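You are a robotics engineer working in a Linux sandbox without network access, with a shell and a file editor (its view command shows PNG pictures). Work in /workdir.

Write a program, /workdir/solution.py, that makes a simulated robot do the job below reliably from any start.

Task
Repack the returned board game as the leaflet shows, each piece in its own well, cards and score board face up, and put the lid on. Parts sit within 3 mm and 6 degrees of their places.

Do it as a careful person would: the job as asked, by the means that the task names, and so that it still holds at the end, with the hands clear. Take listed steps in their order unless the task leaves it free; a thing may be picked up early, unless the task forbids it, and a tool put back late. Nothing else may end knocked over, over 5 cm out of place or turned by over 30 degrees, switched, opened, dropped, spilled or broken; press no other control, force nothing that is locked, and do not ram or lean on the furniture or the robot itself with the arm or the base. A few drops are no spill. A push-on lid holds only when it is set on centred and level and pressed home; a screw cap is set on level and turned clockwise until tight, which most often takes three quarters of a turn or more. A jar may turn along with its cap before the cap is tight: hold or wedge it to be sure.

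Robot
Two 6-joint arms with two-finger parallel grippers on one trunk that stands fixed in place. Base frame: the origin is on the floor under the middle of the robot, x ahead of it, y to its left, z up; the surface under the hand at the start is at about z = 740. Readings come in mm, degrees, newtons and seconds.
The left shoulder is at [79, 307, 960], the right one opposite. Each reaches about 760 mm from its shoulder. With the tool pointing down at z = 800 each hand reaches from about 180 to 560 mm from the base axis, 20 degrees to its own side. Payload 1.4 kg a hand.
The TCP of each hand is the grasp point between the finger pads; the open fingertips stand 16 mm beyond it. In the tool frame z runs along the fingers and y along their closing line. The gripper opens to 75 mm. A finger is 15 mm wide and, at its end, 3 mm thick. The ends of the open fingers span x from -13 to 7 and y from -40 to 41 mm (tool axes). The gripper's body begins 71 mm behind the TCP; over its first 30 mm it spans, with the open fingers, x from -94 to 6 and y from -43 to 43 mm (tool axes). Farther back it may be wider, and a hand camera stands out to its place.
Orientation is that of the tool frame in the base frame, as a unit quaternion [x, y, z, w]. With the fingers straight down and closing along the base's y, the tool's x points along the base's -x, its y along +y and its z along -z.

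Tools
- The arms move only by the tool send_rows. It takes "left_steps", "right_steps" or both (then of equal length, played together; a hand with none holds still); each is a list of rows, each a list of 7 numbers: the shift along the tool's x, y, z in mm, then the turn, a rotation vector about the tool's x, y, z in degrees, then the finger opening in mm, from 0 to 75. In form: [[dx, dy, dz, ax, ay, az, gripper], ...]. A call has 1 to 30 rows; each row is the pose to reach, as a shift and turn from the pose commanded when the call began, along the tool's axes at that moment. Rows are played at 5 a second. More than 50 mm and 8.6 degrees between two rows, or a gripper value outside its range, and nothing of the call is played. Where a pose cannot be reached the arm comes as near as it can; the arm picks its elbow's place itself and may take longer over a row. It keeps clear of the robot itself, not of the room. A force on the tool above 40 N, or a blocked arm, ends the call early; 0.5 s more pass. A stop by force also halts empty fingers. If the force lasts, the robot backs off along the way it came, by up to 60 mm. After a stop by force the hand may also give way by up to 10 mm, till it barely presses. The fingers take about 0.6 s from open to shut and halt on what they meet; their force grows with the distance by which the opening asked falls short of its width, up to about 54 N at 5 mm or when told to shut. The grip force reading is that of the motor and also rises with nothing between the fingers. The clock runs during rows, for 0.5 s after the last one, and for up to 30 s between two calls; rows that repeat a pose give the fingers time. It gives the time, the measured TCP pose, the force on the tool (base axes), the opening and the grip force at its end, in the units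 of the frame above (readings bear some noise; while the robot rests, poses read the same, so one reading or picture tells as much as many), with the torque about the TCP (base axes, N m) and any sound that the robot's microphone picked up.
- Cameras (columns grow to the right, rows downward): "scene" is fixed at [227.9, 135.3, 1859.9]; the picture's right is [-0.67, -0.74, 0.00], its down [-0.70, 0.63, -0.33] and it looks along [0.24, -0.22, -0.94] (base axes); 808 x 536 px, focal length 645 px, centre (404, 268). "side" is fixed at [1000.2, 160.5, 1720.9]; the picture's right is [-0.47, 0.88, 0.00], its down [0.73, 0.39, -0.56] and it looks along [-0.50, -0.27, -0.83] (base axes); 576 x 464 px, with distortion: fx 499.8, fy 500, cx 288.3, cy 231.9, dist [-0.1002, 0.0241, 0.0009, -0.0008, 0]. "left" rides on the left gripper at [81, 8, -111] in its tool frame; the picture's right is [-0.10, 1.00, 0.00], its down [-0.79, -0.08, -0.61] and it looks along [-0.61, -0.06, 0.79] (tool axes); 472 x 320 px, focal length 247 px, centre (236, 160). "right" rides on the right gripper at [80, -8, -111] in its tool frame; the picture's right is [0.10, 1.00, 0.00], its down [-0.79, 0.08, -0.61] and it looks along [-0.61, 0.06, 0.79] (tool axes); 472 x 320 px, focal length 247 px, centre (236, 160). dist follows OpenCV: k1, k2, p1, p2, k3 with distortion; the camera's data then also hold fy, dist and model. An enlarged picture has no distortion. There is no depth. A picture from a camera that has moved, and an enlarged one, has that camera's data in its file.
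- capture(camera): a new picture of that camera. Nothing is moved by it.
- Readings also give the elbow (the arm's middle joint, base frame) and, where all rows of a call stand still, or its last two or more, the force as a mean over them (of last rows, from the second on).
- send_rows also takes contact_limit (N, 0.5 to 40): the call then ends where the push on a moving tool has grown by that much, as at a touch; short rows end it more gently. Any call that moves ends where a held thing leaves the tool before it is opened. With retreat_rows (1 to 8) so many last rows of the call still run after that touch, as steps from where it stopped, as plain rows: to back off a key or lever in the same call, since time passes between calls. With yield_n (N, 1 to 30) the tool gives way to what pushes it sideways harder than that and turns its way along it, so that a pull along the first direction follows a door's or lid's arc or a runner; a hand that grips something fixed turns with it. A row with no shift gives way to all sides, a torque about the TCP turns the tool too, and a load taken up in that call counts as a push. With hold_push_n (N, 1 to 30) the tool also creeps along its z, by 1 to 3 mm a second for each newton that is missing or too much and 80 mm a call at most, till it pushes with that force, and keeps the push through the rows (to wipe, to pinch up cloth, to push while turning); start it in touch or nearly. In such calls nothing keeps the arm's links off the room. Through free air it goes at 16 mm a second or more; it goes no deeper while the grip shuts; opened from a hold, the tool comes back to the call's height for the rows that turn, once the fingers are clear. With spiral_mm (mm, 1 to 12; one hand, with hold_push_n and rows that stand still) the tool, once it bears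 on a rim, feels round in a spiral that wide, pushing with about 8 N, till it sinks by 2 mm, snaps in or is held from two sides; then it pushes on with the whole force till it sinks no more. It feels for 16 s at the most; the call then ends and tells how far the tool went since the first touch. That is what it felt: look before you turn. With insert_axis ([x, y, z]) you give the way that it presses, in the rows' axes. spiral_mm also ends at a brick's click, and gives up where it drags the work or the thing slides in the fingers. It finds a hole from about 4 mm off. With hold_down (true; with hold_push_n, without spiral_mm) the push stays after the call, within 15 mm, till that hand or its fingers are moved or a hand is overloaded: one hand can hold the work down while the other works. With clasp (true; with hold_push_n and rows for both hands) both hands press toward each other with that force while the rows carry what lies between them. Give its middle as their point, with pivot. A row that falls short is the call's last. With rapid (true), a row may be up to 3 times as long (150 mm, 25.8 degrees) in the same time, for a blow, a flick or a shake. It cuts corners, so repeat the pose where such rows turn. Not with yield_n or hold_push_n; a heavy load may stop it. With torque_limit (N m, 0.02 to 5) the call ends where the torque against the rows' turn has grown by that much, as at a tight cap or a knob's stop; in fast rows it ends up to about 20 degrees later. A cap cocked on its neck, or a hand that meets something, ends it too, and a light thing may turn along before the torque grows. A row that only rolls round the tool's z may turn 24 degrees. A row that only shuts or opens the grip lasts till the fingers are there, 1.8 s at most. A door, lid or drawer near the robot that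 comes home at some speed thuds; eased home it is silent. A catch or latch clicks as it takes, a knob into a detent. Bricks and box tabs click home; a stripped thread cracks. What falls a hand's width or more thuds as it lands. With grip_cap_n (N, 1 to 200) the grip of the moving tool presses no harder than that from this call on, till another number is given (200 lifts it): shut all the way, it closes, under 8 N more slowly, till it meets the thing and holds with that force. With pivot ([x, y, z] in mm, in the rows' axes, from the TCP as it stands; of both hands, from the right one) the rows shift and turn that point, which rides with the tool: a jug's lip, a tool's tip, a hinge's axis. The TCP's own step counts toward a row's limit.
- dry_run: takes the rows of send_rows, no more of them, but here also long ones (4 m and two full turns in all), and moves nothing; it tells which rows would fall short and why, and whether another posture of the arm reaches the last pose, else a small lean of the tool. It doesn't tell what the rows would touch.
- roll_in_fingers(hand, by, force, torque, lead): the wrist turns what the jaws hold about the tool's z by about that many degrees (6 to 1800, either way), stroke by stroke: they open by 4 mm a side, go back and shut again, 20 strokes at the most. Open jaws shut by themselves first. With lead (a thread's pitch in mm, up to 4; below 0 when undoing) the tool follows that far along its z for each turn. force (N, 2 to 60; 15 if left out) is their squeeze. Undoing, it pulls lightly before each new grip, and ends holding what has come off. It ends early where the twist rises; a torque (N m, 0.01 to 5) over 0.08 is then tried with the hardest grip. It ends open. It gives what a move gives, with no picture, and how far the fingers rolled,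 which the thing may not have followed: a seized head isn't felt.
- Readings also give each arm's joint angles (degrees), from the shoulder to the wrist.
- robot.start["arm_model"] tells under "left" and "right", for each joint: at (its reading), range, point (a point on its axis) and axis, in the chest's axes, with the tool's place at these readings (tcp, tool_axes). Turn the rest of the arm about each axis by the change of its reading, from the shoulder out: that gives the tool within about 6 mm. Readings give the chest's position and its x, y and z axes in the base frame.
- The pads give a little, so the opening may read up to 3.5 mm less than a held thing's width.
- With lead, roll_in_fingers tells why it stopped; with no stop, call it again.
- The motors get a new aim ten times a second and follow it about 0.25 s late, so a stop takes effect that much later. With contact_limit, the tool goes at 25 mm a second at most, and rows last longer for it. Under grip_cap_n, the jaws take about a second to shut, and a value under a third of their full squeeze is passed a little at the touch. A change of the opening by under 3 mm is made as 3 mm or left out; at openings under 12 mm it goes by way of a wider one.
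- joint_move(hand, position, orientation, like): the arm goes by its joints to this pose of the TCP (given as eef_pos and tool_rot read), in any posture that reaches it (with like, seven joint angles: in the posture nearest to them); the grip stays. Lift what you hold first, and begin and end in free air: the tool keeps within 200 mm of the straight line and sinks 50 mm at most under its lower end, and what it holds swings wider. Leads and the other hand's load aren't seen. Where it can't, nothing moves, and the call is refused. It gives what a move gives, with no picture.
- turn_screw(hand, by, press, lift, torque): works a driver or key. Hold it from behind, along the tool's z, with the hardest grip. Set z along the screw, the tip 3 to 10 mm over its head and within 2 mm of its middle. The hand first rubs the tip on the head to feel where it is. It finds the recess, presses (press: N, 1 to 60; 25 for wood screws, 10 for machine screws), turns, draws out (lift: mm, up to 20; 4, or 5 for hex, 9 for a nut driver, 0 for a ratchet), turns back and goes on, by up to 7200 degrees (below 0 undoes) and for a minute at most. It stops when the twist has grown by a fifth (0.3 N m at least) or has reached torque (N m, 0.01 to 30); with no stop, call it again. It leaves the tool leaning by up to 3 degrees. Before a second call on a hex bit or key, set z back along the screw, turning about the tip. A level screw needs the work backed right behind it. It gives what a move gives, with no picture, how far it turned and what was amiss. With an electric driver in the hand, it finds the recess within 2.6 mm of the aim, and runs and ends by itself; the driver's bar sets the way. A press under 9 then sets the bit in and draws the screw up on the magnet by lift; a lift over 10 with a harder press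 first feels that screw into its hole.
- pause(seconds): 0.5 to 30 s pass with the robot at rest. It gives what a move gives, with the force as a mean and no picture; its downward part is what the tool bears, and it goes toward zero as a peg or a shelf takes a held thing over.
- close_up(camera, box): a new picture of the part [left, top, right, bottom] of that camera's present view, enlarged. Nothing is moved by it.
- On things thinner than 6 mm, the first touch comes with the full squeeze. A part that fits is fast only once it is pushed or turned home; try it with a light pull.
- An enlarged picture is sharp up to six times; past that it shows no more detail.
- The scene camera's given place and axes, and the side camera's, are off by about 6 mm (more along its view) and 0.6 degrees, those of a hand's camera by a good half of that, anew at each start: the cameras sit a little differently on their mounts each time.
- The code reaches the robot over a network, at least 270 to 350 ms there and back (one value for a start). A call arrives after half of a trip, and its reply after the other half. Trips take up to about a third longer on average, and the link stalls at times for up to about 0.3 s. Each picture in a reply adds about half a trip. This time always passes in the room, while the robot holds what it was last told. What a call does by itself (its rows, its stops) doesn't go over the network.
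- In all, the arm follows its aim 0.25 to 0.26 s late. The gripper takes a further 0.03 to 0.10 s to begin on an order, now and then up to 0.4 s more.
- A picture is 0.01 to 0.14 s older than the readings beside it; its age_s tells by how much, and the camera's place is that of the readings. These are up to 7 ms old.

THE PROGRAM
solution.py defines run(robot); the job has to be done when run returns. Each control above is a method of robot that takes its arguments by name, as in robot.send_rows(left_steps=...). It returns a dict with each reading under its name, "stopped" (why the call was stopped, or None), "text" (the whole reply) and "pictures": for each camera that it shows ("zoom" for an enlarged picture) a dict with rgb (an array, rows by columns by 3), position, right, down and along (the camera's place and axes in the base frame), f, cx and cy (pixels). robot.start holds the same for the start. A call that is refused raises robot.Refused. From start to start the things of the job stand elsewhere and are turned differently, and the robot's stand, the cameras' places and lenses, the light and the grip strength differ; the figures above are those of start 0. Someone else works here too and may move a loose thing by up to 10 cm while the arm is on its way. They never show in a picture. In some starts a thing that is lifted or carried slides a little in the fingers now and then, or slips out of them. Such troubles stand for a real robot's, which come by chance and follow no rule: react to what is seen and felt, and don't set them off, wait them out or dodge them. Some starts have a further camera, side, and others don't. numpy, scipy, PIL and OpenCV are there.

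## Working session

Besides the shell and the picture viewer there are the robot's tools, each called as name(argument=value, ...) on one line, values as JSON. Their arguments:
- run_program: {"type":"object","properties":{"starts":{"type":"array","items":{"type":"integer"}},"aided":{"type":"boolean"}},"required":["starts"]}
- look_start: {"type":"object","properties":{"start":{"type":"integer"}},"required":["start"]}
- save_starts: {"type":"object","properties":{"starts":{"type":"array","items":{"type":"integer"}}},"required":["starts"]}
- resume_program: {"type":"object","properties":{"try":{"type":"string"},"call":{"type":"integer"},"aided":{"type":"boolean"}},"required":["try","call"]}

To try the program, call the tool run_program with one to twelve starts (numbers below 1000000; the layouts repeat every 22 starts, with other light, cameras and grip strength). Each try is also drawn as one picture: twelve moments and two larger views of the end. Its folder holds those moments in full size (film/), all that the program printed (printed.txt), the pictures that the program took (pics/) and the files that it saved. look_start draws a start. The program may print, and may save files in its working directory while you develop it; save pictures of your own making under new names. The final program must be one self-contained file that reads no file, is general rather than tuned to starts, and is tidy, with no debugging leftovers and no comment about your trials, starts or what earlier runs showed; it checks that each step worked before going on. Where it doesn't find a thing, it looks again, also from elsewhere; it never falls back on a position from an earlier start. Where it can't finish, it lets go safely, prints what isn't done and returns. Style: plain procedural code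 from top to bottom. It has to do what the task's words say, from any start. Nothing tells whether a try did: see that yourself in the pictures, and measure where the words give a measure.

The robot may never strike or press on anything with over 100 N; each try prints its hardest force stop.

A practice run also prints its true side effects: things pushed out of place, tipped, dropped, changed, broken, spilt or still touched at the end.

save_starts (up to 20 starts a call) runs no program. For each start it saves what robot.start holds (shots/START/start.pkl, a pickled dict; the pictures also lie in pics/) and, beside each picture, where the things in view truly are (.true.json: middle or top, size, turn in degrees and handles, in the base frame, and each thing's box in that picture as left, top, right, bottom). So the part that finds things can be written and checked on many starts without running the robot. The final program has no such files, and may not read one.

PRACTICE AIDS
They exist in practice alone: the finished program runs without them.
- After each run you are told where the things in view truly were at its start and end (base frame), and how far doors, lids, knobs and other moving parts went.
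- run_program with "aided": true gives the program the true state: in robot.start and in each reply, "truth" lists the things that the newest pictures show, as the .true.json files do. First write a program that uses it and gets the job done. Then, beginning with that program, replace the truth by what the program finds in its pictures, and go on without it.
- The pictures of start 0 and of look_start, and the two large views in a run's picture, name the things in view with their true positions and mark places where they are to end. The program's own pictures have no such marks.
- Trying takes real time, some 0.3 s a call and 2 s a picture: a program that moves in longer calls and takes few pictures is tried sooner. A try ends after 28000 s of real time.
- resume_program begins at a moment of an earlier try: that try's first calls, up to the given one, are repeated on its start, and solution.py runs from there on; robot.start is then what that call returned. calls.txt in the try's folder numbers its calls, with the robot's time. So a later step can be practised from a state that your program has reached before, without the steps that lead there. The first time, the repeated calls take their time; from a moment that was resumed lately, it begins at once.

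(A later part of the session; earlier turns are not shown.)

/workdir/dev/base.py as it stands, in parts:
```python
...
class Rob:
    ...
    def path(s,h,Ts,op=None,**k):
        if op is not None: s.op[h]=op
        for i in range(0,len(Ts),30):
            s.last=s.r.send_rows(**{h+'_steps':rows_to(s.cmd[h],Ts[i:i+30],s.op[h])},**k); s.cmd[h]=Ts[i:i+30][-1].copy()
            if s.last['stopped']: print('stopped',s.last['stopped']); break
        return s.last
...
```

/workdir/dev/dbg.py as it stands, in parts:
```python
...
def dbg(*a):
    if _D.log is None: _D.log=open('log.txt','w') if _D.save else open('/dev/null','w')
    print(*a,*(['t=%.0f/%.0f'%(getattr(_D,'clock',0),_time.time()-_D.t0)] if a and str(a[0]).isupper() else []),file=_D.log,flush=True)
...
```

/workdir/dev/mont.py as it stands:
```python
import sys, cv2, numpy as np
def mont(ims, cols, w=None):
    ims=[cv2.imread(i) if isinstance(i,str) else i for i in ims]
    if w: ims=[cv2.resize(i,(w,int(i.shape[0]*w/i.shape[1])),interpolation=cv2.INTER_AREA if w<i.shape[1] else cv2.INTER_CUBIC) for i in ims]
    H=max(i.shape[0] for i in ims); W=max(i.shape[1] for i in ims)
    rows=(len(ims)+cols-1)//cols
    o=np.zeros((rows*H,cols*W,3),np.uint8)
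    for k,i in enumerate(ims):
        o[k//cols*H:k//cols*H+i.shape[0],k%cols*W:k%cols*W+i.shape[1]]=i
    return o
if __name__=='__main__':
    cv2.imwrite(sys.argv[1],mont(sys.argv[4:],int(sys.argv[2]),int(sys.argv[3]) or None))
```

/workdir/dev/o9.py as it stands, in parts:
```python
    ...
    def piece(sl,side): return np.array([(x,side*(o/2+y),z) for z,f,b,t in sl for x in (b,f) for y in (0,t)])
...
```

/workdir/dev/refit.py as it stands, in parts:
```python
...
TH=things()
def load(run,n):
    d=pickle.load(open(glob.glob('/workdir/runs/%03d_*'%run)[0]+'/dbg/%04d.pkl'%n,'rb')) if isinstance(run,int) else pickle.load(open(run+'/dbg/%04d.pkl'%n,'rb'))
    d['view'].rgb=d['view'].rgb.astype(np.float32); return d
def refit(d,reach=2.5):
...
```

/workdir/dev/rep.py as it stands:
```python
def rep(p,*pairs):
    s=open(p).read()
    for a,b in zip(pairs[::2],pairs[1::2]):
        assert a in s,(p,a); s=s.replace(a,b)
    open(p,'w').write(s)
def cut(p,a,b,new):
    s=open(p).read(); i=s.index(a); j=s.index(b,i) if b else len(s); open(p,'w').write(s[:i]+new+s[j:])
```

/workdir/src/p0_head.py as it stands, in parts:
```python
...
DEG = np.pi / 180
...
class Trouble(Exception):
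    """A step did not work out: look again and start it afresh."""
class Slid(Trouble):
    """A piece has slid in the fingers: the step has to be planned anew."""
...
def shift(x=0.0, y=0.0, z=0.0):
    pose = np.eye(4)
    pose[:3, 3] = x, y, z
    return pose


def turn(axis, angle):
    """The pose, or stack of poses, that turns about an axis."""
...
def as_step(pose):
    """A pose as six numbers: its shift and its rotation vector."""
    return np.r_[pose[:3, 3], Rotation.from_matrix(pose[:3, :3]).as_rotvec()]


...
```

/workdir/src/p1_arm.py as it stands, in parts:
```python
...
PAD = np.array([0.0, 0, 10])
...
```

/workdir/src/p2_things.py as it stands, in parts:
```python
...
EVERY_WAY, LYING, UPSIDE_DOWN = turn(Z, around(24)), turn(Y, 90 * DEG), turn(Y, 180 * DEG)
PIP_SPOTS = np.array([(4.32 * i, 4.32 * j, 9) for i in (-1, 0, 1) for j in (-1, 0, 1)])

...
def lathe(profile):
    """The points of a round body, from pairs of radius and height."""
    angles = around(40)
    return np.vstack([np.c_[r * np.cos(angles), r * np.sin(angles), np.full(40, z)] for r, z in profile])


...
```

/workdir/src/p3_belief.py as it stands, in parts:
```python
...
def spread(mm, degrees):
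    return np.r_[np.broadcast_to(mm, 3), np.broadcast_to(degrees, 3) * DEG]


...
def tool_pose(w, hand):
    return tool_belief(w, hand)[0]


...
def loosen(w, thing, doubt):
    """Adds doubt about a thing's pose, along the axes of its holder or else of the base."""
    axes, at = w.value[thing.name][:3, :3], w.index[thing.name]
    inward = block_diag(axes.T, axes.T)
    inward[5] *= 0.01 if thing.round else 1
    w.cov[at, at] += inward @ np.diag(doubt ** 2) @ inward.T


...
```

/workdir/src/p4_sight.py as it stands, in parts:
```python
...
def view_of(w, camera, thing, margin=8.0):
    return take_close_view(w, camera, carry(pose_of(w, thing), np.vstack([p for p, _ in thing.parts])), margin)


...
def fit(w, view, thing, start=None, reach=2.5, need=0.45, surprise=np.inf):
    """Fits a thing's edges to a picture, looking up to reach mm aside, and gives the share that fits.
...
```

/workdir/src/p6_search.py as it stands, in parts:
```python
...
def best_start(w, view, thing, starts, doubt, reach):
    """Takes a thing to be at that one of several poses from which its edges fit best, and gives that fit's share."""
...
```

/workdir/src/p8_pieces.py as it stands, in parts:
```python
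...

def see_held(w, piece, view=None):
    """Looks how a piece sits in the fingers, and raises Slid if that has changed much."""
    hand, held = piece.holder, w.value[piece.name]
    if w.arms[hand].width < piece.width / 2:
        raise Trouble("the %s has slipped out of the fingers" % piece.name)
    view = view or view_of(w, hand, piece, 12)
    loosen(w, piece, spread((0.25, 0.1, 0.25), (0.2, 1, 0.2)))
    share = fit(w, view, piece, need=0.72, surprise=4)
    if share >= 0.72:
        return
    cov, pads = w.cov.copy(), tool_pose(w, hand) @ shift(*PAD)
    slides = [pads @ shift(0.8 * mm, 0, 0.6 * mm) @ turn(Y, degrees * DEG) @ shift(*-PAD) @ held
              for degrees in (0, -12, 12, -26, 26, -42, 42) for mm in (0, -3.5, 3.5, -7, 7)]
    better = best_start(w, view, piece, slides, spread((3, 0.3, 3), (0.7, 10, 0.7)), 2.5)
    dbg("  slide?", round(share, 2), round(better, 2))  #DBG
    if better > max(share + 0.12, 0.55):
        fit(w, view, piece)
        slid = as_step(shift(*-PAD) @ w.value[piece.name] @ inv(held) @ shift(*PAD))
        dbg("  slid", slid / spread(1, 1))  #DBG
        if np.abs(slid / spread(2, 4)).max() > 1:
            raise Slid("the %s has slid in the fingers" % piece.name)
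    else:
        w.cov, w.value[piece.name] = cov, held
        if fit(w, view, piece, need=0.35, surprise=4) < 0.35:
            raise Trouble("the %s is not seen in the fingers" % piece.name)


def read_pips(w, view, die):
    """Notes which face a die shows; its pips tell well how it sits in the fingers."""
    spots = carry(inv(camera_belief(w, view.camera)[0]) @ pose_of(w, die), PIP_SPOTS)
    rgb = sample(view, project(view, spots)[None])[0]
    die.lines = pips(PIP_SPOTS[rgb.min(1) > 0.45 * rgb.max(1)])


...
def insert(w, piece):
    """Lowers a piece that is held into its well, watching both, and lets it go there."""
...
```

```bash
cd /workdir && cat src/p9*.py; cat dev/build.py dev/fake.py dev/f.sh dev/log.sh
```

```text
# ---------------------------------------------------------------- pulling the box within reach

WORK_PLACES = [(x, y) for x in (310, 340) for y in (0, 40, -40, 80, -80)]
# In which parts of its way a thing is shifted along x, shifted along y, and turned.
TIMINGS = [((0, 1), (0, 1), (0, 1)), ((0, 0.6), (0.4, 1), (0, 1)), ((0, 0.5), (0, 0.5), (0.5, 1)),
           ((0.5, 1), (0.5, 1), (0, 0.5)), ((0, 0.7), (0, 0.7), (0.3, 1)), ((0, 1), (0, 1), (0.5, 0.95))]


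def work_yaw(w):
    """The box is turned as the lid lies, so that the lid need not be."""
    if w.work_yaw is None:
        w.work_yaw = np.round(yaw_of(pose_of(w, w.lid)) / (90 * DEG)) * 90 * DEG
    return w.work_yaw


def box_is_placed(w):
    pose, slack = pose_of(w, w.box), 25 if any(piece.packed for piece in w.pieces) else 10
    return (abs(pose[0, 3] - 325) < 15 + slack and abs(pose[1, 3]) < 80 + slack
            and abs(wrapped(yaw_of(pose) - work_yaw(w))) < 0.6 * slack * DEG)


def ground_way(start, place, spin, timing):
    shares = ramp(np.linspace(0, 1, 50)[:, None], *np.transpose(timing))
    way = turn(Z, spin * shares[:, 2]) @ shift(*-start[:3, 3]) @ start
    way[:, :3, 3] = start[:3, 3] + np.r_[place - start[:2, 3], 0] * shares
    return way


def is_hit(thing, way, solids, margin):
    """Whether a thing that is dragged along a way comes nearer to solids than the margin, and than it is."""
    gap = clearance(way, footprint(thing), solids)
    return gap.min() < min(margin, gap[0] - 1)


def box_ways(w):
    """Ways of the box to a work place, each with its cost and the pieces that stand in it."""
    start = pose_of(w, w.box)
    spin = wrapped(work_yaw(w) - yaw_of(start))
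    fixed = solids_of(w, [w.lid]) + [w.leaflet]
    options = []
    for spin in [spin] + [spin - np.copysign(2 * np.pi, spin)] * int(abs(spin) > 110 * DEG):
        for x, y in WORK_PLACES:
            for timing in TIMINGS:
                way = ground_way(start, np.array([x, y]), spin, timing)
                blockers = [piece for piece in w.pieces
                            if not piece.packed and is_hit(w.box, way, solids_of(w, [piece]), 13)]
                cost = 3 * len(blockers) + 20 * is_hit(w.box, way, fixed, 8) + abs(spin) / 2
                options.append((cost + (x - 310) / 30 + (y / 60) ** 2 + 0.1 * TIMINGS.index(timing), way, blockers))
    return possible(options)


def dragging_plan(w, thing, way, grips, opening):
    """The hand and the grip that take a thing farthest along a way, and how many of its poses they reach."""
    options = []
    for hand in HANDS:
        costs = strain(w, hand, way @ np.array(grips)[:, None])
        for grip, cost in zip(grips, costs):
            reached = int(np.argmin(np.r_[np.isfinite(cost), False]))
            if reached:
                options += [(cost[:end].max() + 2 * (1 + grip[2, 2]) + 8 * (1 - end / len(way)), hand, grip, end)
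                            for end in {reached, reached * 4 // 5, reached // 2} if end > len(way) / 8]
    held = [thing] + [piece for piece in w.pieces if piece.packed and thing is w.box]
    others, balls = obstacles(w, held), hand_points(opening)
    for _, hand, grip, end in possible(options)[:150]:
        tools = way[:end] @ grip
        ways = approach(tools[[0, -1]], REACH_IN)
        if (np.isfinite(strain(w, hand, ways)).all() and clearance(ways[0], balls, solids_of(w, held)).min() > -0.5
                and clearance(np.concatenate([tools, *ways]), balls, others).min() > 6):
            return hand, grip, end
    return None


def drag_box(w, way, hand, grip):
    take_over(w, hand)
    w.arms[hand].opening = 20.0
    travel(w, hand, approach(way[0] @ grip, [90])[0])
    locate(w, hand, w.box)
    for distance in (22, 0):
        goal = approach(pose_of(w, w.box) @ grip, [distance])[0]
        close_in(w, hand, shift(*PAD), goal @ shift(*PAD), 1.5, 2, pace=8)
        if distance:
            see(w, hand, w.box)
    set_fingers(w, hand, 0, 3, grip_cap_n=45)
    tools = [tool_pose(w, hand)]
    for pose in way[:0:-4][::-1]:
        tools += between(tools[-1], pose @ grip, 10, 4)
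    suppose(w, w.box, way[-1], flat_spread(8, 5))
    lead(w, {hand: tools[1:]}, 2)
    close_in(w, hand, inv(grip), way[-1], (5, 5, 50), (90, 90, 2), 2)
    moved = tool_pose(w, hand) @ inv(grip)
    suppose(w, w.box, on_table(*moved[:2, 3], yaw_of(moved)), flat_spread(6, 4))
    follow_box(w)
    set_fingers(w, hand, 20, 2)
    slide(w, hand, approach(tool_pose(w, hand), [75])[0], 10)
    locate(w, hand, w.box)
    follow_box(w)


def place_box(w):
    """Takes the box one step towards a place that both hands reach well."""
    for cost, way, blockers in box_ways(w)[:25]:
        dbg("BOX", round(cost, 1), way[-1][:2, 3], [b.name for b in blockers])  #DBG
        if blockers:
            swept = [(raised(pose, 20), w.box.size / 2 + 8) for pose in way[::-5]]
            for piece in blockers:
                if set_aside(w, piece, ways_in(w, piece, way[-1]), swept):
                    return
            return make_room(w, blockers[0], swept)
        plan = dragging_plan(w, w.box, way, [grip for grip, _ in w.box.grips], 20)
        if plan:
            hand, grip, end = plan
            dbg("DRAG", hand, end, grip[:3, 3], np.degrees(np.arccos(-grip[2, 2])).round())  #DBG
            return drag_box(w, way[:end], hand, grip)
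    make_room(w, w.box)


# ---------------------------------------------------------------- the lid

SQUEEZE, COCK = 15.0, 12.0
BEND = np.array([0.3, 0.1, 0.1, 0.4, 1.2, 0.6]) * DEG
LID_HALF_HEIGHT = LID_SIZE[2] / 2


def clasp_tip(hand):
    """The outer edge of the inner fingertip, with which a wide open hand bears on the lid's side."""
    return np.array([1, -40.4 * HANDS[hand], 16])


def clasp_grip(w, hand, tilt, gap):
    """The tool's pose in the lid's frame, with its fingertip a gap away from the lid's side."""
    side = HANDS[hand]
    across = turn(Z, 90 * DEG - work_yaw(w))
    half = np.abs(across[:2, 0]) @ LID_SIZE[:2] / 2
    return (across @ shift(side * (half + gap), 0, 8) @ turn(Y, 10 * DEG * side) @ turn(Z, -90 * DEG)
            @ turn(Y, -tilt * DEG) @ DOWN @ shift(*-clasp_tip(hand)))


def clasp_plan(w, lid):
    """The cost of lifting the lid from a pose onto the box between both hands, and each hand's tilt."""
    seat = pose_of(w, w.box) @ w.lid.seat
    poses = np.array([lid, raised(lid, 90), raised(seat, 70), seat])
    total, tilts = 0, {}
    for hand in HANDS:
        options = []
        for tilt in (12, 0, 22):
            tools = np.concatenate([poses @ clasp_grip(w, hand, tilt, gap) for gap in (18, -SQUEEZE)])
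            cost = strain(w, hand, tools).max() + 0.02 * abs(tilt - 12)
            if np.isfinite(cost) and clearance(tools[:2], hand_points(75), solids_of(w, [w.box]) + [w.leaflet]).min() > 8:
                options.append((cost, tilt))
        cost, tilts[hand] = min(options, default=(np.inf, 0))
        total += cost
    return total, tilts


def top_grips(reaches=(0, 30)):
    """Tool poses in the lid's frame with both open fingertips on its top."""
    return [turn(Z, yaw) @ shift(-reach, 0, LID_HALF_HEIGHT) @ turn(Y, -tilt * DEG) @ DOWN @ shift(-FINGER_FRONT, 0, -16)
            for yaw in around(16) for reach in reaches for tilt in (10 + reach / 3, 25 + reach / 3, 38 + reach / 3)]


def pull_lid(w):
    """Slides the lid, by its top, to where both hands can lift it."""
    start = pose_of(w, w.lid)
    spin = wrapped(work_yaw(w) - yaw_of(start))
    fixed = solids_of(w, [w.box]) + [w.leaflet]
    options = []
    for x in range(340, 581, 30):
        for y in range(-260, 261, 40):
            ways = [ground_way(start, np.array([x, y]), spin, timing) for timing in TIMINGS[:2]]
            cost = clasp_plan(w, ways[0][-1])[0] + norm((x, y) - start[:2, 3]) / 300
            options += [(cost, way) for way in ways if np.isfinite(cost) and not is_hit(w.lid, way, fixed, 16)][:1]
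    for cost, way in possible(options)[:8]:
        plan = dragging_plan(w, w.lid, way, top_grips(), 75)
        if plan:
            break
    else:
        raise Trouble("no hand can pull the lid within reach")
    hand, grip, end = plan
    dbg("PULL", round(cost, 1), hand, end, way[-1][:2, 3], np.degrees(np.arccos(-grip[2, 2])).round())  #DBG
    take_over(w, hand)
    w.arms[hand].opening = 75.0
    travel(w, hand, approach(start @ grip, REACH_IN)[-1])
    locate(w, hand, w.lid)
    close_in(w, hand, np.eye(4), raised(pose_of(w, w.lid) @ grip, 3), 3, 2, pace=8)
    tools = [tool_pose(w, hand)]
    for pose in [pose_of(w, w.lid), *way[end - 1:6:-7][::-1]]:
        tools += between(tools[-1], raised(pose @ grip, -14), 5 if len(tools) == 1 else 8, 3)
    w.lid.found = False
    lead(w, {hand: tools[1:]}, 3)
    moved = tool_pose(w, hand) @ inv(grip)
    suppose(w, w.lid, on_table(*moved[:2, 3], yaw_of(moved)) @ w.lid.rests[0], flat_spread(15, 8))
    slide(w, hand, approach(tool_pose(w, hand), [75])[0], 10)
    park(w, hand)
    w.lid.found = find_again(w, view_of(w, "scene", w.lid, 50), w.lid, 45)


def pair_pose(w):
    """A frame between the two fingertips that clasp the lid."""
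    left, right = (tool_pose(w, hand) @ shift(*clasp_tip(hand)) for hand in HANDS)
    across = (left - right)[:3, 3]
    ahead = np.cross(across, (left + right)[:3, 2])
    axes = np.stack([across, ahead, np.cross(across, ahead)], 1)
    pose = shift(*(left + right)[:3, 3] / 2)
    pose[:3, :3] = axes / norm(axes, axis=0)
    return pose


def move_lid(w, goals, pace):
    """Carries the clasped lid through poses."""
    start, held = pose_of(w, w.lid), inv(pair_pose(w)) @ pose_of(w, w.lid)
    way = [start]
    for goal in goals:
        way += between(way[-1], goal, pace, pace / 2)
    lead(w, {hand: [pose @ inv(start) @ tool_pose(w, hand) for pose in way[1:]] for hand in HANDS}, 2, True)
    suppose(w, w.lid, pair_pose(w) @ held, spread(1 + 0.02 * pace * len(way), 0.5 + 0.04 * len(way)))
    for hand in HANDS:
        at = w.index[hand + " bend"]
        w.cov[at, at] += np.diag((BEND / 3) ** 2)


def see_lid(w):
    """Looks at the lid and the box with all cameras, and gives the lid's shift and turn from its seat."""
    seen = 0
    for camera in ("scene", "left", "right"):
        view = take_view(w, camera) if camera in HANDS else view_of(w, camera, w.lid, 15)
        seen += fit(w, view, w.lid, reach=5, need=0.35, surprise=7) >= 0.35
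        fit(w, view, w.box, reach=3, need=0.6, surprise=5)
    if seen < 2:
        raise Trouble("the lid is not where it should be")
    off = as_step(inv(pose_of(w, w.box) @ w.lid.seat) @ pose_of(w, w.lid)) / spread(1, 1)
    dbg("LID", off, [w.arms[h].force.tolist() for h in HANDS], *[w.value[h + " bend"] / DEG for h in HANDS])  #DBG
    return off


def clasp_lid(w, tilts):
    for hand in HANDS:
        w.arms[hand].opening = 75.0
        rise(w, hand)
        travel(w, hand, raised(pose_of(w, w.lid) @ clasp_grip(w, hand, tilts[hand], 18), 75))
        locate(w, hand, w.lid)
    for hand in HANDS:
        tip = shift(*clasp_tip(hand))
        for gap, height in ((14, 12), (6, 0)):
            goal = raised(pose_of(w, w.lid) @ clasp_grip(w, hand, tilts[hand], gap), height)
            close_in(w, hand, tip, goal @ tip, 1.5, 1, pace=8)
            if height:
                see(w, hand, w.lid)
    lead(w, {hand: [pose_of(w, w.lid) @ clasp_grip(w, hand, tilts[hand], gap) for gap in np.linspace(5, -SQUEEZE, 10)]
             for hand in HANDS}, 2)
    w.clasped = True
    for hand in HANDS:
        forget(w, hand + " bend", BEND)
    loosen(w, w.lid, flat_spread(3, 1))
    see_lid(w)


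def unclasp_lid(w):
    """Moves the hands apart and up."""
    outward = pair_pose(w)[:3, 0]
    w.clasped = False
    for hand in HANDS:
        forget(w, hand + " bend")
        w.value[hand + " bend"][:] = 0
    for move in (lambda side: shift(*outward * side * 14), lambda side: shift(z=70)):
        lead(w, {hand: between(tool_pose(w, hand), move(side) @ tool_pose(w, hand), 4, 2) for hand, side in HANDS.items()})


def cocked(w, corner, aside, depth, rise):
    """The lid's pose with one corner lowest: aside from the box's corner, a depth below its rim,
    and with the two next corners higher by the rise."""
    inside = corner * (LID_SIZE[:2] / 2 - WALL)
    outside = corner * np.array([BOX_X, BOX_Y]) * (1 + aside / 90)
    tilt = turn(Y, rise / 2 / inside[0]) @ turn(X, -rise / 2 / inside[1])
    return pose_of(w, w.box) @ shift(*outside, BOX_TOP - depth) @ tilt @ shift(*-inside, LID_HALF_HEIGHT)


def hook_lid_on(w, aside):
    """Hooks one corner of the lid over the box, draws it against both walls there, and lowers the rest."""
    corner = np.sign(pose_of(w, w.box)[:2, :2].T @ (-1, 1))
    move_lid(w, [cocked(w, corner, aside, -20, COCK)], 8)
    for depth in (-6, 1, 8):
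        see_lid(w)
        move_lid(w, [cocked(w, corner, aside, depth, COCK)], 2)
    see_lid(w)
    loosen(w, w.box, flat_spread(4, 1))
    move_lid(w, [cocked(w, corner, -2, 8, COCK), cocked(w, corner, -3, 8, COCK / 2), cocked(w, corner, -4, 11, 0)], 1)
    for _ in range(3):
        see_lid(w)
        height, lean = lid_height(w)
        if height < 5 or height + 100 * lean > LID_SIZE[2] - WALL - 2:
            break
        lid = pose_of(w, w.lid)
        move_lid(w, [on_table(*lid[:2, 3], yaw_of(lid)) @ raised(w.lid.seat, max(height - 12, 1))], 2)
    return height < 15


def lid_height(w):
    """How high the lid is above its seat, and how far it leans."""
    lid = pose_of(w, w.lid)
    return lid[2, 3] - TABLE - w.lid.seat[2, 3], np.arccos(min(lid[2, 2], 1))


def lift_lid_on(w, tilts):
    """Lifts the lid between both hands and sets it on the box; if it does not go on, it is laid down again."""
    for hand in HANDS:
        park(w, hand)
    see(w, "scene", w.box, 20)
    clasp_lid(w, tilts)
    lying = pose_of(w, w.lid)
    lifted = raised(lying, TABLE + CARRY_HEIGHT + 10 + LID_HALF_HEIGHT - lying[2, 3])
    for _ in range(2):
        move_lid(w, [lifted], 6)
    see_lid(w)
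    if not hook_lid_on(w, 3 + w.lid.tries / 2):
        move_lid(w, [raised(pose_of(w, w.lid), lifted[2, 3] - pose_of(w, w.lid)[2, 3]), lifted, raised(lying, 8)], 6)
        see_lid(w)
        move_lid(w, [raised(lying, -1)], 2)
        raise Trouble("the lid does not go over the box")
    unclasp_lid(w)
    suppose(w, w.lid, pose_of(w, w.lid), spread((1, 1, 5), 1.5))


def press_lid(w):
    """Presses the lid home with two fingertips, and looks whether it is."""
    lid = pose_of(w, w.lid)
    plans = [(*best_way(w, hand, approach(lid @ np.array(top_grips([0])), REACH_IN), 75, [], obstacles(w, w.things)), hand)
             for hand in HANDS]
    _, k, hand = min(plans)
    grip = top_grips([0])[k]
    take_over(w, hand)
    travel(w, hand, approach(lid @ grip, REACH_IN)[-1])
    see(w, hand, w.lid)
    lid = pose_of(w, w.lid)
    home = on_table(*lid[:2, 3], yaw_of(lid)) @ w.lid.seat
    close_in(w, hand, np.eye(4), raised(lid @ grip, 2), 2, 2, pace=8)
    tool = tool_pose(w, hand)
    lead(w, {hand: between(tool, raised(home @ grip, -10), 2, 2)}, 4)
    dbg("PRESS", w.arms[hand].force, (tool - tool_pose(w, hand))[:3, 3])  #DBG
    slide(w, hand, approach(tool, REACH_IN)[-1], 8)
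    suppose(w, w.lid, home, spread((2, 2, 4), 1.5))
    see(w, hand, w.lid)
    park(w, hand)
    see(w, "scene", w.lid, 20)
    height, lean = lid_height(w)
    dbg("HOME", height, lean / DEG)  #DBG
    w.lid.packed = abs(height) < 2.5 and lean < 1.2 * DEG


def close_box(w):
    """Takes the lid one step towards its place on the box."""
    cost, tilts = clasp_plan(w, pose_of(w, w.lid))
    dbg("CLASP", round(cost, 1), tilts, pose_of(w, w.lid)[:3, 3], yaw_of(pose_of(w, w.lid)) / DEG)  #DBG
    if cost > 1 + w.lid.tries / 2:
        return pull_lid(w)
    lift_lid_on(w, tilts)
    press_lid(w)
import sys,glob,re
final='final' in sys.argv
src=''.join(open(f).read() for f in sorted(glob.glob('/workdir/src/p*.py')))
if final: src=''.join(l for l in src.splitlines(True) if '#DBG' not in l)
else: src+='\n\n'+open('/workdir/dev/dbg.py').read()
src=src.rstrip()+'\n'
for a in sys.argv[1:]:
    if a.endswith('.py'): src+='\n\n'+open(a).read()
for a in sys.argv[1:]:
    if re.fullmatch(r'\d+:\d+',a):
        r,n=map(int,a.split(':')); d=glob.glob('/workdir/runs/%03d_*'%r)[0]; src+='_D.resume=(%r,%d)\n'%(d,n); print(d)
open('/workdir/solution.py','w').write(src)
print(len(src.splitlines()),'lines')
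"""planning-only test: things are teleported"""
import sys,pickle,time; sys.path[:0]=['/workdir','/workdir/dev']
from solution import *
import solution as S, lay
from mont import mont
S._D.save=False
class Fake:
    def __init__(s,st): s.start=st
def world(s,rng=None):
    st=pickle.load(open(f'/workdir/shots/{s%22}/start.pkl','rb')); w=new_world(Fake(st)); L=list(lay.LAY[s%22]); w.leaflet=shift(876,0,890),np.array([150.,226,150])
    for t in w.things:
        key={'cards':'pack'}.get(t.name.split()[-1],t.name.split()[-1]); x=[x for x in L if x['name'].endswith(key)][0]; L.remove(x)
        suppose(w,t,on_table(*x['centre'][:2],x['yaw']*DEG)@t.rests[0],flat_spread(1,1))
    return w
log=[]
def tilt(T): return '%+d'%(np.degrees(np.arcsin(-T[2,0])))
def pick_up(w,h,p,g):
    c,P=way_to_thing(w,h,p,pose_of(w,p),g); log.append('%s:%s%s'%(p.name[:3],h[0],tilt(P@g[0]))); p.g=g
def put_down(w,p,P): log.append('>'+'^'*int(round(tipping(p,P,pose_of(w,p))/1.57))); suppose(w,p,P,flat_spread(1,1))
def insert(w,p): p.packed=True; follow_box(w)
S.see_held=S.inspect=lambda *a:0
def drag_box(w,way,h,g): log.append('DRAG%s%d'%(h[0],len(way))); suppose(w,w.box,way[-1],flat_spread(1,1))
def lift_lid_on(w,t): log.append('LID %.1f %s'%(clasp_plan(w,pose_of(w,w.lid))[0],list(t.values()))); w.lid.packed=True
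class Pulled(Exception): pass
_dp=S.dragging_plan
def dp(w,t,way,g,o):
    r=_dp(w,t,way,g,o)
    if r and t is w.lid: suppose(w,t,way[r[2]-1],flat_spread(1,1)); log.append('PULL%s%d %s'%(r[0][0],r[2],way[r[2]-1][:2,3].round())); raise Pulled
    return r
S.pick_up,S.put_down,S.insert,S.drag_box,S.lift_lid_on,S.press_lid,S.dragging_plan=pick_up,put_down,insert,drag_box,lift_lid_on,(lambda w:0),dp
if __name__=='__main__':
  for s in map(int,sys.argv[1:]):
    w=world(s); log.clear(); t0=time.time()
    try:
        for k in range(40):
            try: next_step(w)
            except Pulled: pass
            if w.lid.packed: break
        else: log.append('LOOP')
    except Trouble as e: log.append('TROUBLE '+str(e))
    print(s,'%.0fs'%(time.time()-t0),pose_of(w,w.box)[:2,3].round(),' '.join(log).replace(' >','>')[:420],flush=True)
export OMP_NUM_THREADS=1 OPENBLAS_NUM_THREADS=1; cd /workdir
(timeout 550 python dev/fake.py $1 > /tmp/a 2>&1 & timeout 550 python dev/fake.py $2 > /tmp/b 2>&1; wait; cat /tmp/a /tmp/b | sed 's/ [a-z]*:[lr][-+][012]*0 / /g; s/ [a-z]*:[lr][-+][012]*0 / /g;s/ [a-z]*:[lr][-+][012]*0 / /g' | cut -c1-230)
# usage: log.sh run[_start] [grep -v pattern]
r=${1%%_*}; s=${1#*_}; [ "$s" = "$1" ] && s='*'
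f=$(ls -d /workdir/runs/$(printf %03d $r)_start$s | head -1)/log.txt
sed -n '/^leaflet\|^== state/,$p' $f | grep -v '^search\|^    [a-z]\|^left off\|^right off\|^leaflet' | grep -v "${2:-@@@}" | sed 's/  */ /g; s/\[ /[/g; s/ \]/]/g; s/\([0-9]\.[0-9][0-9]\)[0-9]*/\1/g' | cut -c1-150
```

```bash
cd /workdir && cat dev/refit.py dev/r3.py dev/r4.py dev/rep.py; ls runs | tail -8; python dev/build.py; (sh dev/f.sh "0 1 2 3 4 5 6 7 8 9 10" "11 12 13 14 15 16 17 18 19 20 21")
```

```text
import sys,pickle,glob; sys.path[:0]=['/workdir','/workdir/dev']
import solution as S; from solution import *
S._D.save=False
def things():
    b=new_box(); P=new_pieces(); b.edges,b.kinds=box_edges(P); return {t.name:t for t in [b,new_lid()]+P}
TH=things()
def load(run,n):
    d=pickle.load(open(glob.glob('/workdir/runs/%03d_*'%run)[0]+'/dbg/%04d.pkl'%n,'rb')) if isinstance(run,int) else pickle.load(open(run+'/dbg/%04d.pkl'%n,'rb'))
    d['view'].rgb=d['view'].rgb.astype(np.float32); return d
def refit(d,reach=2.5):
    t=TH[d['name']]
    S.camera_belief=lambda w,c:(d['camera'],np.zeros((6,6)))
    S.belief=lambda w,n,h:(d['camera']@d['expected'],np.eye(6))
    S.hand_outlines=lambda w,v:d['outlines']; S.solids_of=lambda w,x:d['solids']
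    w=Record(cov=d['prior']-np.diag(spread(.08,.05)**2),things=[],arms={},value={})
    s=S.fit(w,d['view'],t,reach=reach,need=2)
    return s,S._D.last,S._D.im
from refit import *
import itertools
ds=[load('/workdir/runs/030_start3',n) for n in (136,137,138)]+[load(27,n) for n in (190,192,194)]
for sp,r in itertools.product((4.3,4.5,4.7,4.9),(1.6,1.75,1.9)):
    out=[]
    for d in ds:
        t=TH[d['name']]; t.lines=[(lathe([(r,0)])+s,'white') for s in PIP_SPOTS[::2]*(sp/4.5,sp/4.5,1)]
        d['expected']=d['pose']; d['prior']=np.diag(spread(.3,.5)**2)
        s,L,im=refit(d); k=L['kinds']>0
        e=(L['errors']+L['bias'])[k]/L['scale']; out.append((s,np.median(e),np.sqrt(np.mean(np.minimum(e**2,.25)))))
    print(sp,r,np.mean(out,0))
from refit import *
for run,n,pad in (('030_start3',138,0),('030_start3',139,0),('030_start3',148,0)):
    d=load('/workdir/runs/'+run,n); t=TH[d['name']]
    if t.die: t.lines=pips(PIP_SPOTS[::2])
    s,L,im0=refit(d); tool=inv(d['mount']); held=d['mount']@d['expected']; res=[]
    for deg in (0,-12,12,-26,26,-42,42):
        for mm in (0,-3.5,3.5,-7,7):
            e=dict(d); H=shift(*PAD)@shift(.8*mm,0,.6*mm)@turn(Y,deg*DEG)@shift(*-PAD)@held; e['expected']=tool@H
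            inw=block_diag(H[:3,:3].T,H[:3,:3].T); e['prior']=inw@np.diag(spread((3,.3,3),(.7,10,.7))**2)@inw.T+np.diag(spread(.08,.05)**2)
            s2,L,im=refit(e); res.append((s2,as_step(shift(*-PAD)@d['mount']@L['pose']@inv(held)@shift(*PAD))/spread(1,1),im))
    res.sort(key=lambda r:-r[0]); print(run,n,'tight',round(s,2))
    for r in res[:9:3]: print('  ',round(r[0],2),r[1])
    cv2.imwrite('../v/r%d.png'%n,np.hstack([im0,res[0][2]]))
def rep(p,*pairs):
    s=open(p).read()
    for a,b in zip(pairs[::2],pairs[1::2]):
        assert a in s,(p,a); s=s.replace(a,b)
    open(p,'w').write(s)
def cut(p,a,b,new):
    s=open(p).read(); i=s.index(a); j=s.index(b,i) if b else len(s); open(p,'w').write(s[:i]+new+s[j:])
026_start7
027_start0
028_start0
029_start0
030_start1
030_start2
030_start3
030_start4
2352 lines
0 23s [310.   0.] fir:r+0> DRAGr46 DRAGl50 ora:r+49> tim:l-45>^ blu:l+32> PULLr50 [ 490. -140.] LID 0.5 [12, 0]
1 30s [310. -40.] fir:r+0> sec:r+0> yel:l+0> DRAGr50 tim:l-36>^ sco:r+0 PULLr50 [ 490. -140.] LID 0.5 [12, 0]
2 18s [310.   0.] gre:l+0> red:l+0> DRAGl50 tim:l+54>^ sco:r+0 PULLr50 [ 490. -140.] LID 0.5 [12, 0]
3 12s [310.   0.] DRAGr50 red:l+32> ora:l+54> tim:l+54>^ sco:r-10 PULLr50 [ 520. -100.] LID 0.5 [12, 12]
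4 28s [310. -80.] tub:l+0> DRAGr50 tim:l+54>^ fir:r+42> sec:l+49> sco:r+0> PULLr50 [ 490. -140.] LID 0.5 [12, 0]
5 15s [310.   0.] sco:r+10> DRAGr50 tim:l-45>^ gre:l+32> blu:l+32> PULLr50 [ 490. -140.] LID 0.5 [12, 0]
6 27s [310. -80.] gre:r+0> DRAGr50 pur:l+32> tub:r+42> tim:l-45>^ yel:l+42> sco:r+0> PULLr50 [ 490. -140.] LID 0.5 [12, 0]
7 33s [310. -40.] sec:r+0> red:l+0> DRAGr50 ora:l+49> tim:r+54>^ sco:r-10 PULLr50 [ 490. -140.] LID 0.5 [12, 0]
8 26s [310.   0.] tim:l+54>^ DRAGr50 pur:l+42> tub:l+32> red:r+54> PULLr50 [ 490. -140.] LID 0.5 [12, 0]
9 18s [310.   0.] DRAGr50 tub:l+32> tim:l+54>^ fir:r+32> red:r+49> sco:r+0> PULLr50 [ 490. -140.] LID 0.5 [12, 0]
10 8s [310. -40.] DRAGr50 ora:r+49> tim:l+54>^ sco:r+0 TROUBLE no hand can pull the lid within reach
11 23s [310.  40.] sec:l+10> gre:r+20> blu:l+0> DRAGl50 ora:l+32> pur:l+42> tim:l+54>^ sco:r+0 PULLr50 [ 430. -220.] LID 0.5 [12, 0]
12 11s [310. -40.] DRAGl50 tim:l-45>^ sec:l+49> gre:l+32> red:l+32> yel:l+42> PULLr50 [ 490. -140.] LID 0.5 [12, 0]
13 4s [310.   0.] DRAGr50 gre:l+32> TROUBLE no hand can grip the tub
14 45s [310.   0.] ora:r+10> red:l+0> blu:r+20> sco:r-10> DRAGl46 DRAGl50 tim:l-45>^ gre:l+32> PULLr50 [ 490. -140.] LID 0.5 [12, 0]
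15 11s [310.   0.] DRAGr50 tim:l+54>^ red:l+54> PULLr50 [ 490. -140.] LID 0.5 [12, 0]
16 11s [310.   0.] blu:l+0> DRAGr50 tim:l+54>^ fir:r+42> gre:l+42> TROUBLE no hand can grip the second die
17 19s [310. -80.] DRAGl50 ora:r+42> pur:l+42> tim:l+54>^ yel:l+42> sco:r+20> PULLr50 [550. -20.] LID 1.0 [12, 12]
18 19s [310. -80.] DRAGl50 pur:l+32> tim:l+54>^ red:l+42> PULLr50 [ 490. -140.] LID 0.5 [12, 0]
19 22s [310.   0.] sec:l+0> DRAGr50 ora:l+32> tim:r+54>^ sco:r+0 PULLr50 [ 490. -140.] LID 0.5 [12, 0]
20 24s [310.   0.] sec:l+0> red:r+0> sco:r-10> DRAGr50 tub:r+49> tim:l+54>^ yel:r+42> PULLr50 [ 490. -140.] LID 0.5 [12, 0]
21 31s [310.   0.] yel:r+0> sco:r+10> DRAGl32 DRAGl50 tim:l+54>^ ora:l+54> red:l+0 PULLr50 [ 490. -140.] LID 0.5 [12, 0]
```

```bash
cd /workdir/dev && cat > r3.py <<'E'
from refit import *
import itertools
ds=[load('/workdir/runs/030_start3',n) for n in (136,137,138)]+[load(27,n) for n in (190,192,194)]
for d in ds: print(d['name'],d['held'],d['view'].f,d['pose'][:3,3])
for sp,r in itertools.product((4.0,4.1,4.2,4.32,4.45),(1.5,1.62,1.75)):
    out=[]
    for d in ds:
        t=TH[d['name']]; t.lines=[(lathe([(r,0)])+s,'white') for s in PIP_SPOTS[::2]*(sp/4.32,sp/4.32,1)]
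        d['expected']=d['pose']; d['prior']=np.diag(spread(.3,.5)**2)
        s,L,im=refit(d); k=L['kinds']>0
        e=(L['errors']+L['bias'])[k]/L['scale']; out.append((s,np.median(e),np.sqrt(np.mean(np.minimum(e**2,.25)))))
    print(sp,r,np.mean(out,0),np.array(out)[:,2])
E
python r3.py; python mont.py ../v/a.png 3 1400 ../runs/030_start3/dbg/0136.jpg ../runs/030_start3/dbg/0138.jpg ../runs/030_start3/dbg/0139.jpg
```

```text
first die None 1294.6 [  2.71 -20.39 160.44]
first die None 1180.6 [  1.48  -9.38 147.87]
first die left 1196.7 [  1.69 -10.37 149.57]
second die right 673.6 [  1.53 -12.82 145.25]
second die right 672.6 [  1.45 -12.79 145.13]
second die right 672.1 [  1.46 -12.77 145.05]
4.0 1.5 [1.   0.11 0.16] [0.18 0.19 0.15 0.14 0.15 0.16]
4.0 1.62 [ 1.   -0.    0.11] [0.13 0.14 0.11 0.09 0.09 0.1 ]
4.0 1.75 [ 0.99 -0.12  0.17] [0.19 0.19 0.18 0.15 0.14 0.15]
4.1 1.5 [1.   0.12 0.13] [0.13 0.14 0.12 0.12 0.13 0.13]
4.1 1.62 [1.   0.01 0.04] [0.04 0.05 0.03 0.04 0.04 0.04]
4.1 1.75 [ 1.   -0.12  0.12] [0.14 0.14 0.14 0.11 0.1  0.1 ]
4.2 1.5 [1.   0.13 0.14] [0.14 0.14 0.13 0.14 0.14 0.14]
4.2 1.62 [1.   0.01 0.05] [0.05 0.04 0.05 0.06 0.06 0.05]
4.2 1.75 [ 1.   -0.11  0.12] [0.14 0.13 0.14 0.11 0.1  0.1 ]
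4.32 1.5 [0.97 0.13 0.19] [0.2  0.19 0.19 0.19 0.19 0.18]
4.32 1.62 [1.   0.01 0.14] [0.15 0.14 0.15 0.14 0.13 0.12]
4.32 1.75 [ 0.97 -0.1   0.17] [0.2  0.18 0.2  0.17 0.15 0.14]
4.45 1.5 [0.82 0.13 0.27] [0.29 0.27 0.28 0.27 0.27 0.25]
4.45 1.62 [0.77 0.01 0.25] [0.27 0.26 0.27 0.25 0.23 0.22]
4.45 1.75 [ 0.81 -0.11  0.27] [0.3  0.28 0.3  0.26 0.24 0.22]
```

View /workdir/v/a.png

```text
read_image /workdir/v/a.png failed: ret.returncode=1, ret.stderr=b'convert: the picture is 4200x949 pixels; each side may be at most 4096\n'
```

```bash
cd /workdir && python - <<'E'
import sys; sys.path.insert(0,'dev')
from rep import *
rep('src/p2_things.py','(4.32 * i, 4.32 * j, 9)','(4.14 * i, 4.14 * j, 9)')
cut('src/p8_pieces.py','def see_held(','def read_pips','''def see_held(w, piece, view=None):
    """Looks how a piece sits in the fingers, and raises Slid if that has changed much."""
    hand, held, at = piece.holder, w.value[piece.name], w.index[piece.name]
    if w.arms[hand].width < piece.width / 2:
        raise Trouble("the %s has slipped out of the fingers" % piece.name)
    view = view or view_of(w, hand, piece, 12)
    loosen(w, piece, spread((0.2, 0.1, 0.5), (0.2, 1, 0.2)))
    cov, values, pads = w.cov.copy(), dict(w.value), tool_pose(w, hand) @ shift(*PAD)
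    share = fit(w, view, piece, need=np.inf, surprise=4)
    slides = [pads @ shift(0, 0, mm) @ turn(Y, degrees * DEG) @ shift(*-PAD) @ held
              for degrees in (0, -12, 12, -26, 26, -42, 42) for mm in (0, 4, -4, 8, 12)]
    best_start(w, view, piece, slides[:1 if share >= 0.72 else None], spread((3, 0.3, 3), (0.7, 10, 0.7)), 2.5)
    better = fit(w, view, piece)
    moved = as_step(inv(held) @ w.value[piece.name])
    beyond_doubt = moved @ inv(cov[at, at] + w.cov[at, at]) @ moved > 3.5 ** 2
    slid = as_step(shift(*-PAD) @ w.value[piece.name] @ inv(held) @ shift(*PAD))
    dbg("  slide?", round(share, 2), round(better, 2), slid / spread(1, 1), np.sqrt(moved @ inv(cov[at, at] + w.cov[at, at]) @ moved).round(1))  #DBG
    if better < max(share + 0.12, 0.55) and not (beyond_doubt and better >= max(share - 0.03, 0.72)):
        w.cov, w.value = cov, values
        if fit(w, view, piece, need=0.35, surprise=4) < 0.35:
            raise Trouble("the %s is not seen in the fingers" % piece.name)
    elif np.abs(slid / spread(2, 4)).max() > 1:
        dbg("SLID", slid / spread(1, 1))  #DBG
        raise Slid("the %s has slid in the fingers" % piece.name)


''')
rep('dev/build.py','''    if re.fullmatch(r'\\d+:\\d+',a):
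        r,n=map(int,a.split(':')); d=glob.glob('/workdir/runs/%03d_*'%r)[0]''','''    if re.fullmatch(r'\\d+(_\\d+)?:\\d+',a):
        r,n=a.split(':'); n=int(n); r,_,s=r.partition('_'); d=glob.glob('/workdir/runs/%03d_start%s'%(int(r),s or '*'))[0]''')
E
python dev/build.py
```

```text
2351 lines
```

run_program(starts=[1,2,3,4])

```text
start 1: the program ran to its end; ended at 1234 s after 755 calls; force stops 0; side effects: none; picture: runs/031_start1/film.png
truly, at the start (base frame, mm): blue game box middle [589.0, -66.0, 764.0], turned 178.0 degrees; game pawn middle [493.0, 323.0, 756.0], turned -146.0 degrees; game pawn middle [466.0, 66.0, 756.0], turned -167.0 degrees; game pawn middle [551.0, 193.0, 756.0], turned -96.0 degrees; game pawn middle [425.0, 7.0, 756.0], turned 152.0 degrees; game die middle [361.0, -154.0, 749.0], turned -4.0 degrees; game die middle [425.0, -74.0, 749.0], turned -136.0 degrees; sand timer middle [475.0, 167.0, 775.0], turned -161.0 degrees; token tub middle [576.0, 67.0, 753.0], turned 150.0 degrees; card pack middle [542.0, 437.0, 749.0], turned -44.0 degrees; card pack middle [428.0, 227.0, 749.0], turned -173.0 degrees; score board middle [455.0, -330.0, 746.0], turned 73.0 degrees; picture lid middle [681.0, -441.0, 756.0], turned -60.0 degrees
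truly, at the end (base frame, mm): blue game box middle [323.0, -44.0, 764.0], turned -89.0 degrees; game pawn middle [278.0, 41.0, 761.0], turned -174.0 degrees; game pawn middle [278.0, 11.0, 761.0], turned 102.0 degrees; game pawn middle [279.0, -21.0, 761.0], turned -139.0 degrees; game die middle [274.0, -126.0, 762.0], turned -90.0 degrees; sand timer middle [307.0, -106.0, 761.0], turned 1.0 degrees; token tub middle [354.0, -121.0, 759.0], turned 61.0 degrees; card pack middle [354.0, 21.0, 763.0], turned -89.0 degrees; card pack middle [354.0, -57.0, 763.0], turned 91.0 degrees; score board middle [355.0, -43.0, 778.0], turned -89.0 degrees; picture lid middle [323.0, -44.0, 774.0], turned -89.0 degrees
Trouble: the green pawn is not held so that it can go into its well.
Trouble: the green pawn is not where it was.
Trouble: the red pawn keeps sliding in the fingers.
The game is packed and its lid is on.

start 2: the program ran to its end; ended at 640 s after 350 calls; force stops 0; side effects: none; picture: runs/031_start2/film.png
truly, at the start (base frame, mm): blue game box middle [590.0, -19.0, 764.0], turned 9.0 degrees; game pawn middle [365.0, -33.0, 756.0], turned -90.0 degrees; game pawn middle [364.0, 92.0, 756.0], turned -20.0 degrees; game pawn middle [487.0, 165.0, 756.0], turned -88.0 degrees; game pawn middle [548.0, 345.0, 756.0], turned -122.0 degrees; game die middle [366.0, 153.0, 749.0], turned 139.0 degrees; game die middle [601.0, 190.0, 749.0], turned -24.0 degrees; sand timer middle [640.0, 142.0, 775.0], turned 146.0 degrees; token tub middle [403.0, -158.0, 753.0], turned 50.0 degrees; card pack middle [585.0, 291.0, 749.0], turned -2.0 degrees; card pack middle [283.0, 330.0, 749.0], turned 130.0 degrees; score board middle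 [360.0, -309.0, 746.0], turned 92.0 degrees; picture lid middle [577.0, -255.0, 756.0], turned -77.0 degrees
truly, at the end (base frame, mm): blue game box middle [317.0, -1.0, 764.0], turned -89.0 degrees; game pawn middle [401.0, 244.0, 756.0], turned -47.0 degrees; game pawn middle [399.0, 360.0, 756.0], turned -20.0 degrees; game pawn middle [487.0, 165.0, 756.0], turned -88.0 degrees; game pawn middle [548.0, 345.0, 756.0], turned -122.0 degrees; game die middle [269.0, -48.0, 762.0], turned 1.0 degrees; game die middle [601.0, 190.0, 749.0], turned -23.0 degrees; sand timer middle [303.0, -64.0, 761.0], turned -179.0 degrees; token tub middle [349.0, -77.0, 759.0], turned 172.0 degrees; card pack middle [347.0, 64.0, 763.0], turned -89.0 degrees; card pack middle [349.0, -14.0, 763.0], turned 91.0 degrees; score board middle [360.0, -309.0, 746.0], turned 92.0 degrees; picture lid middle [577.0, -255.0, 756.0], turned -77.0 degrees
Trouble: the green pawn is not where it was.
Trouble: the orange cards has not settled in its well.
Trouble: a way leads out of reach.
Trouble: a way leads out of reach.
Trouble: the second die cannot be gripped as planned.
Trouble: a way leads out of reach.
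Trouble: the second die cannot be gripped as planned.
Not done: second die, green pawn, red pawn, blue pawn, yellow pawn, score board, lid.

start 3: the program ran to its end; ended at 975 s after 588 calls; force stops 0; side effects: none; picture: runs/031_start3/film.png
truly, at the start (base frame, mm): blue game box middle [338.0, -15.0, 764.0], turned -162.0 degrees; game pawn middle [341.0, 225.0, 756.0], turned 65.0 degrees; game pawn middle [588.0, 23.0, 756.0], turned -6.0 degrees; game pawn middle [435.0, 197.0, 756.0], turned 122.0 degrees; game pawn middle [492.0, 369.0, 756.0], turned 156.0 degrees; game die middle [558.0, 286.0, 749.0], turned 107.0 degrees; game die middle [483.0, 273.0, 749.0], turned 56.0 degrees; sand timer middle [292.0, 355.0, 775.0], turned -19.0 degrees; token tub middle [614.0, 321.0, 753.0], turned 31.0 degrees; card pack middle [656.0, 28.0, 749.0], turned 31.0 degrees; card pack middle [502.0, 445.0, 749.0], turned -164.0 degrees; score board middle [278.0, -187.0, 746.0], turned 172.0 degrees; picture lid middle [571.0, -168.0, 756.0], turned -87.0 degrees
truly, at the end (base frame, mm): blue game box middle [313.0, -7.0, 764.0], turned -92.0 degrees; game pawn middle [272.0, 80.0, 761.0], turned 118.0 degrees; game pawn middle [271.0, 49.0, 761.0], turned -68.0 degrees; game pawn middle [270.0, 18.0, 761.0], turned 46.0 degrees; game die middle [262.0, -51.0, 762.0], turned -2.0 degrees; game die middle [261.0, -87.0, 762.0], turned -2.0 degrees; sand timer middle [294.0, -67.0, 761.0], turned 178.0 degrees; token tub middle [341.0, -84.0, 759.0], turned -76.0 degrees; card pack middle [346.0, 57.0, 763.0], turned 88.0 degrees; card pack middle [343.0, -21.0, 763.0], turned 88.0 degrees; score board middle [344.0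, -6.0, 778.0], turned -92.0 degrees; picture lid middle [313.0, -8.0, 774.0], turned -92.0 degrees
The game is packed and its lid is on.

start 4: the program ran to its end; ended at 877 s after 561 calls; force stops 0; side effects: game timer is still touched; picture: runs/031_start4/film.png
truly, at the start (base frame, mm): blue game box middle [462.0, -142.0, 764.0], turned -175.0 degrees; game pawn middle [605.0, 222.0, 756.0], turned -88.0 degrees; game pawn middle [470.0, 172.0, 756.0], turned 140.0 degrees; game pawn middle [552.0, 95.0, 756.0], turned 69.0 degrees; game pawn middle [525.0, 182.0, 756.0], turned 174.0 degrees; game die middle [679.0, -136.0, 749.0], turned -84.0 degrees; game die middle [629.0, -34.0, 749.0], turned 159.0 degrees; sand timer middle [428.0, 38.0, 775.0], turned 66.0 degrees; token tub middle [291.0, -64.0, 753.0], turned 128.0 degrees; card pack middle [514.0, 288.0, 749.0], turned 63.0 degrees; card pack middle [335.0, 261.0, 749.0], turned -159.0 degrees; score board middle [392.0, -364.0, 746.0], turned -50.0 degrees; picture lid middle [594.0, -375.0, 756.0], turned -80.0 degrees
truly, at the end (base frame, mm): blue game box middle [317.0, -79.0, 764.0], turned -90.0 degrees; game pawn middle [605.0, 222.0, 756.0], turned -88.0 degrees; game pawn middle [470.0, 172.0, 756.0], turned 140.0 degrees; game pawn middle [552.0, 95.0, 756.0], turned 69.0 degrees; game pawn middle [525.0, 182.0, 756.0], turned 174.0 degrees; game die middle [679.0, -136.0, 749.0], turned -84.0 degrees; game die middle [629.0, -34.0, 749.0], turned 159.0 degrees; sand timer middle [313.0, -412.0, 881.0], turned -112.0 degrees; token tub middle [347.0, -156.0, 759.0], turned 36.0 degrees; card pack middle [349.0, -16.0, 763.0], turned -90.0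 degrees; card pack middle [349.0, -94.0, 763.0], turned 90.0 degrees; score board middle [392.0, -364.0, 746.0], turned -50.0 degrees; picture lid middle [594.0, -375.0, 756.0], turned -80.0 degrees
Trouble: the timer is not held so that it can go into its well.
Trouble: the timer keeps sliding in the fingers.
Trouble: the timer is not held so that it can go into its well.
Trouble: the timer is not where it was.
Trouble: the timer keeps sliding in the fingers.
Trouble: the timer keeps sliding in the fingers.
Trouble: the timer keeps sliding in the fingers.
Not done: timer, first die, second die, green pawn, red pawn, blue pawn, yellow pawn, score board, lid.
```

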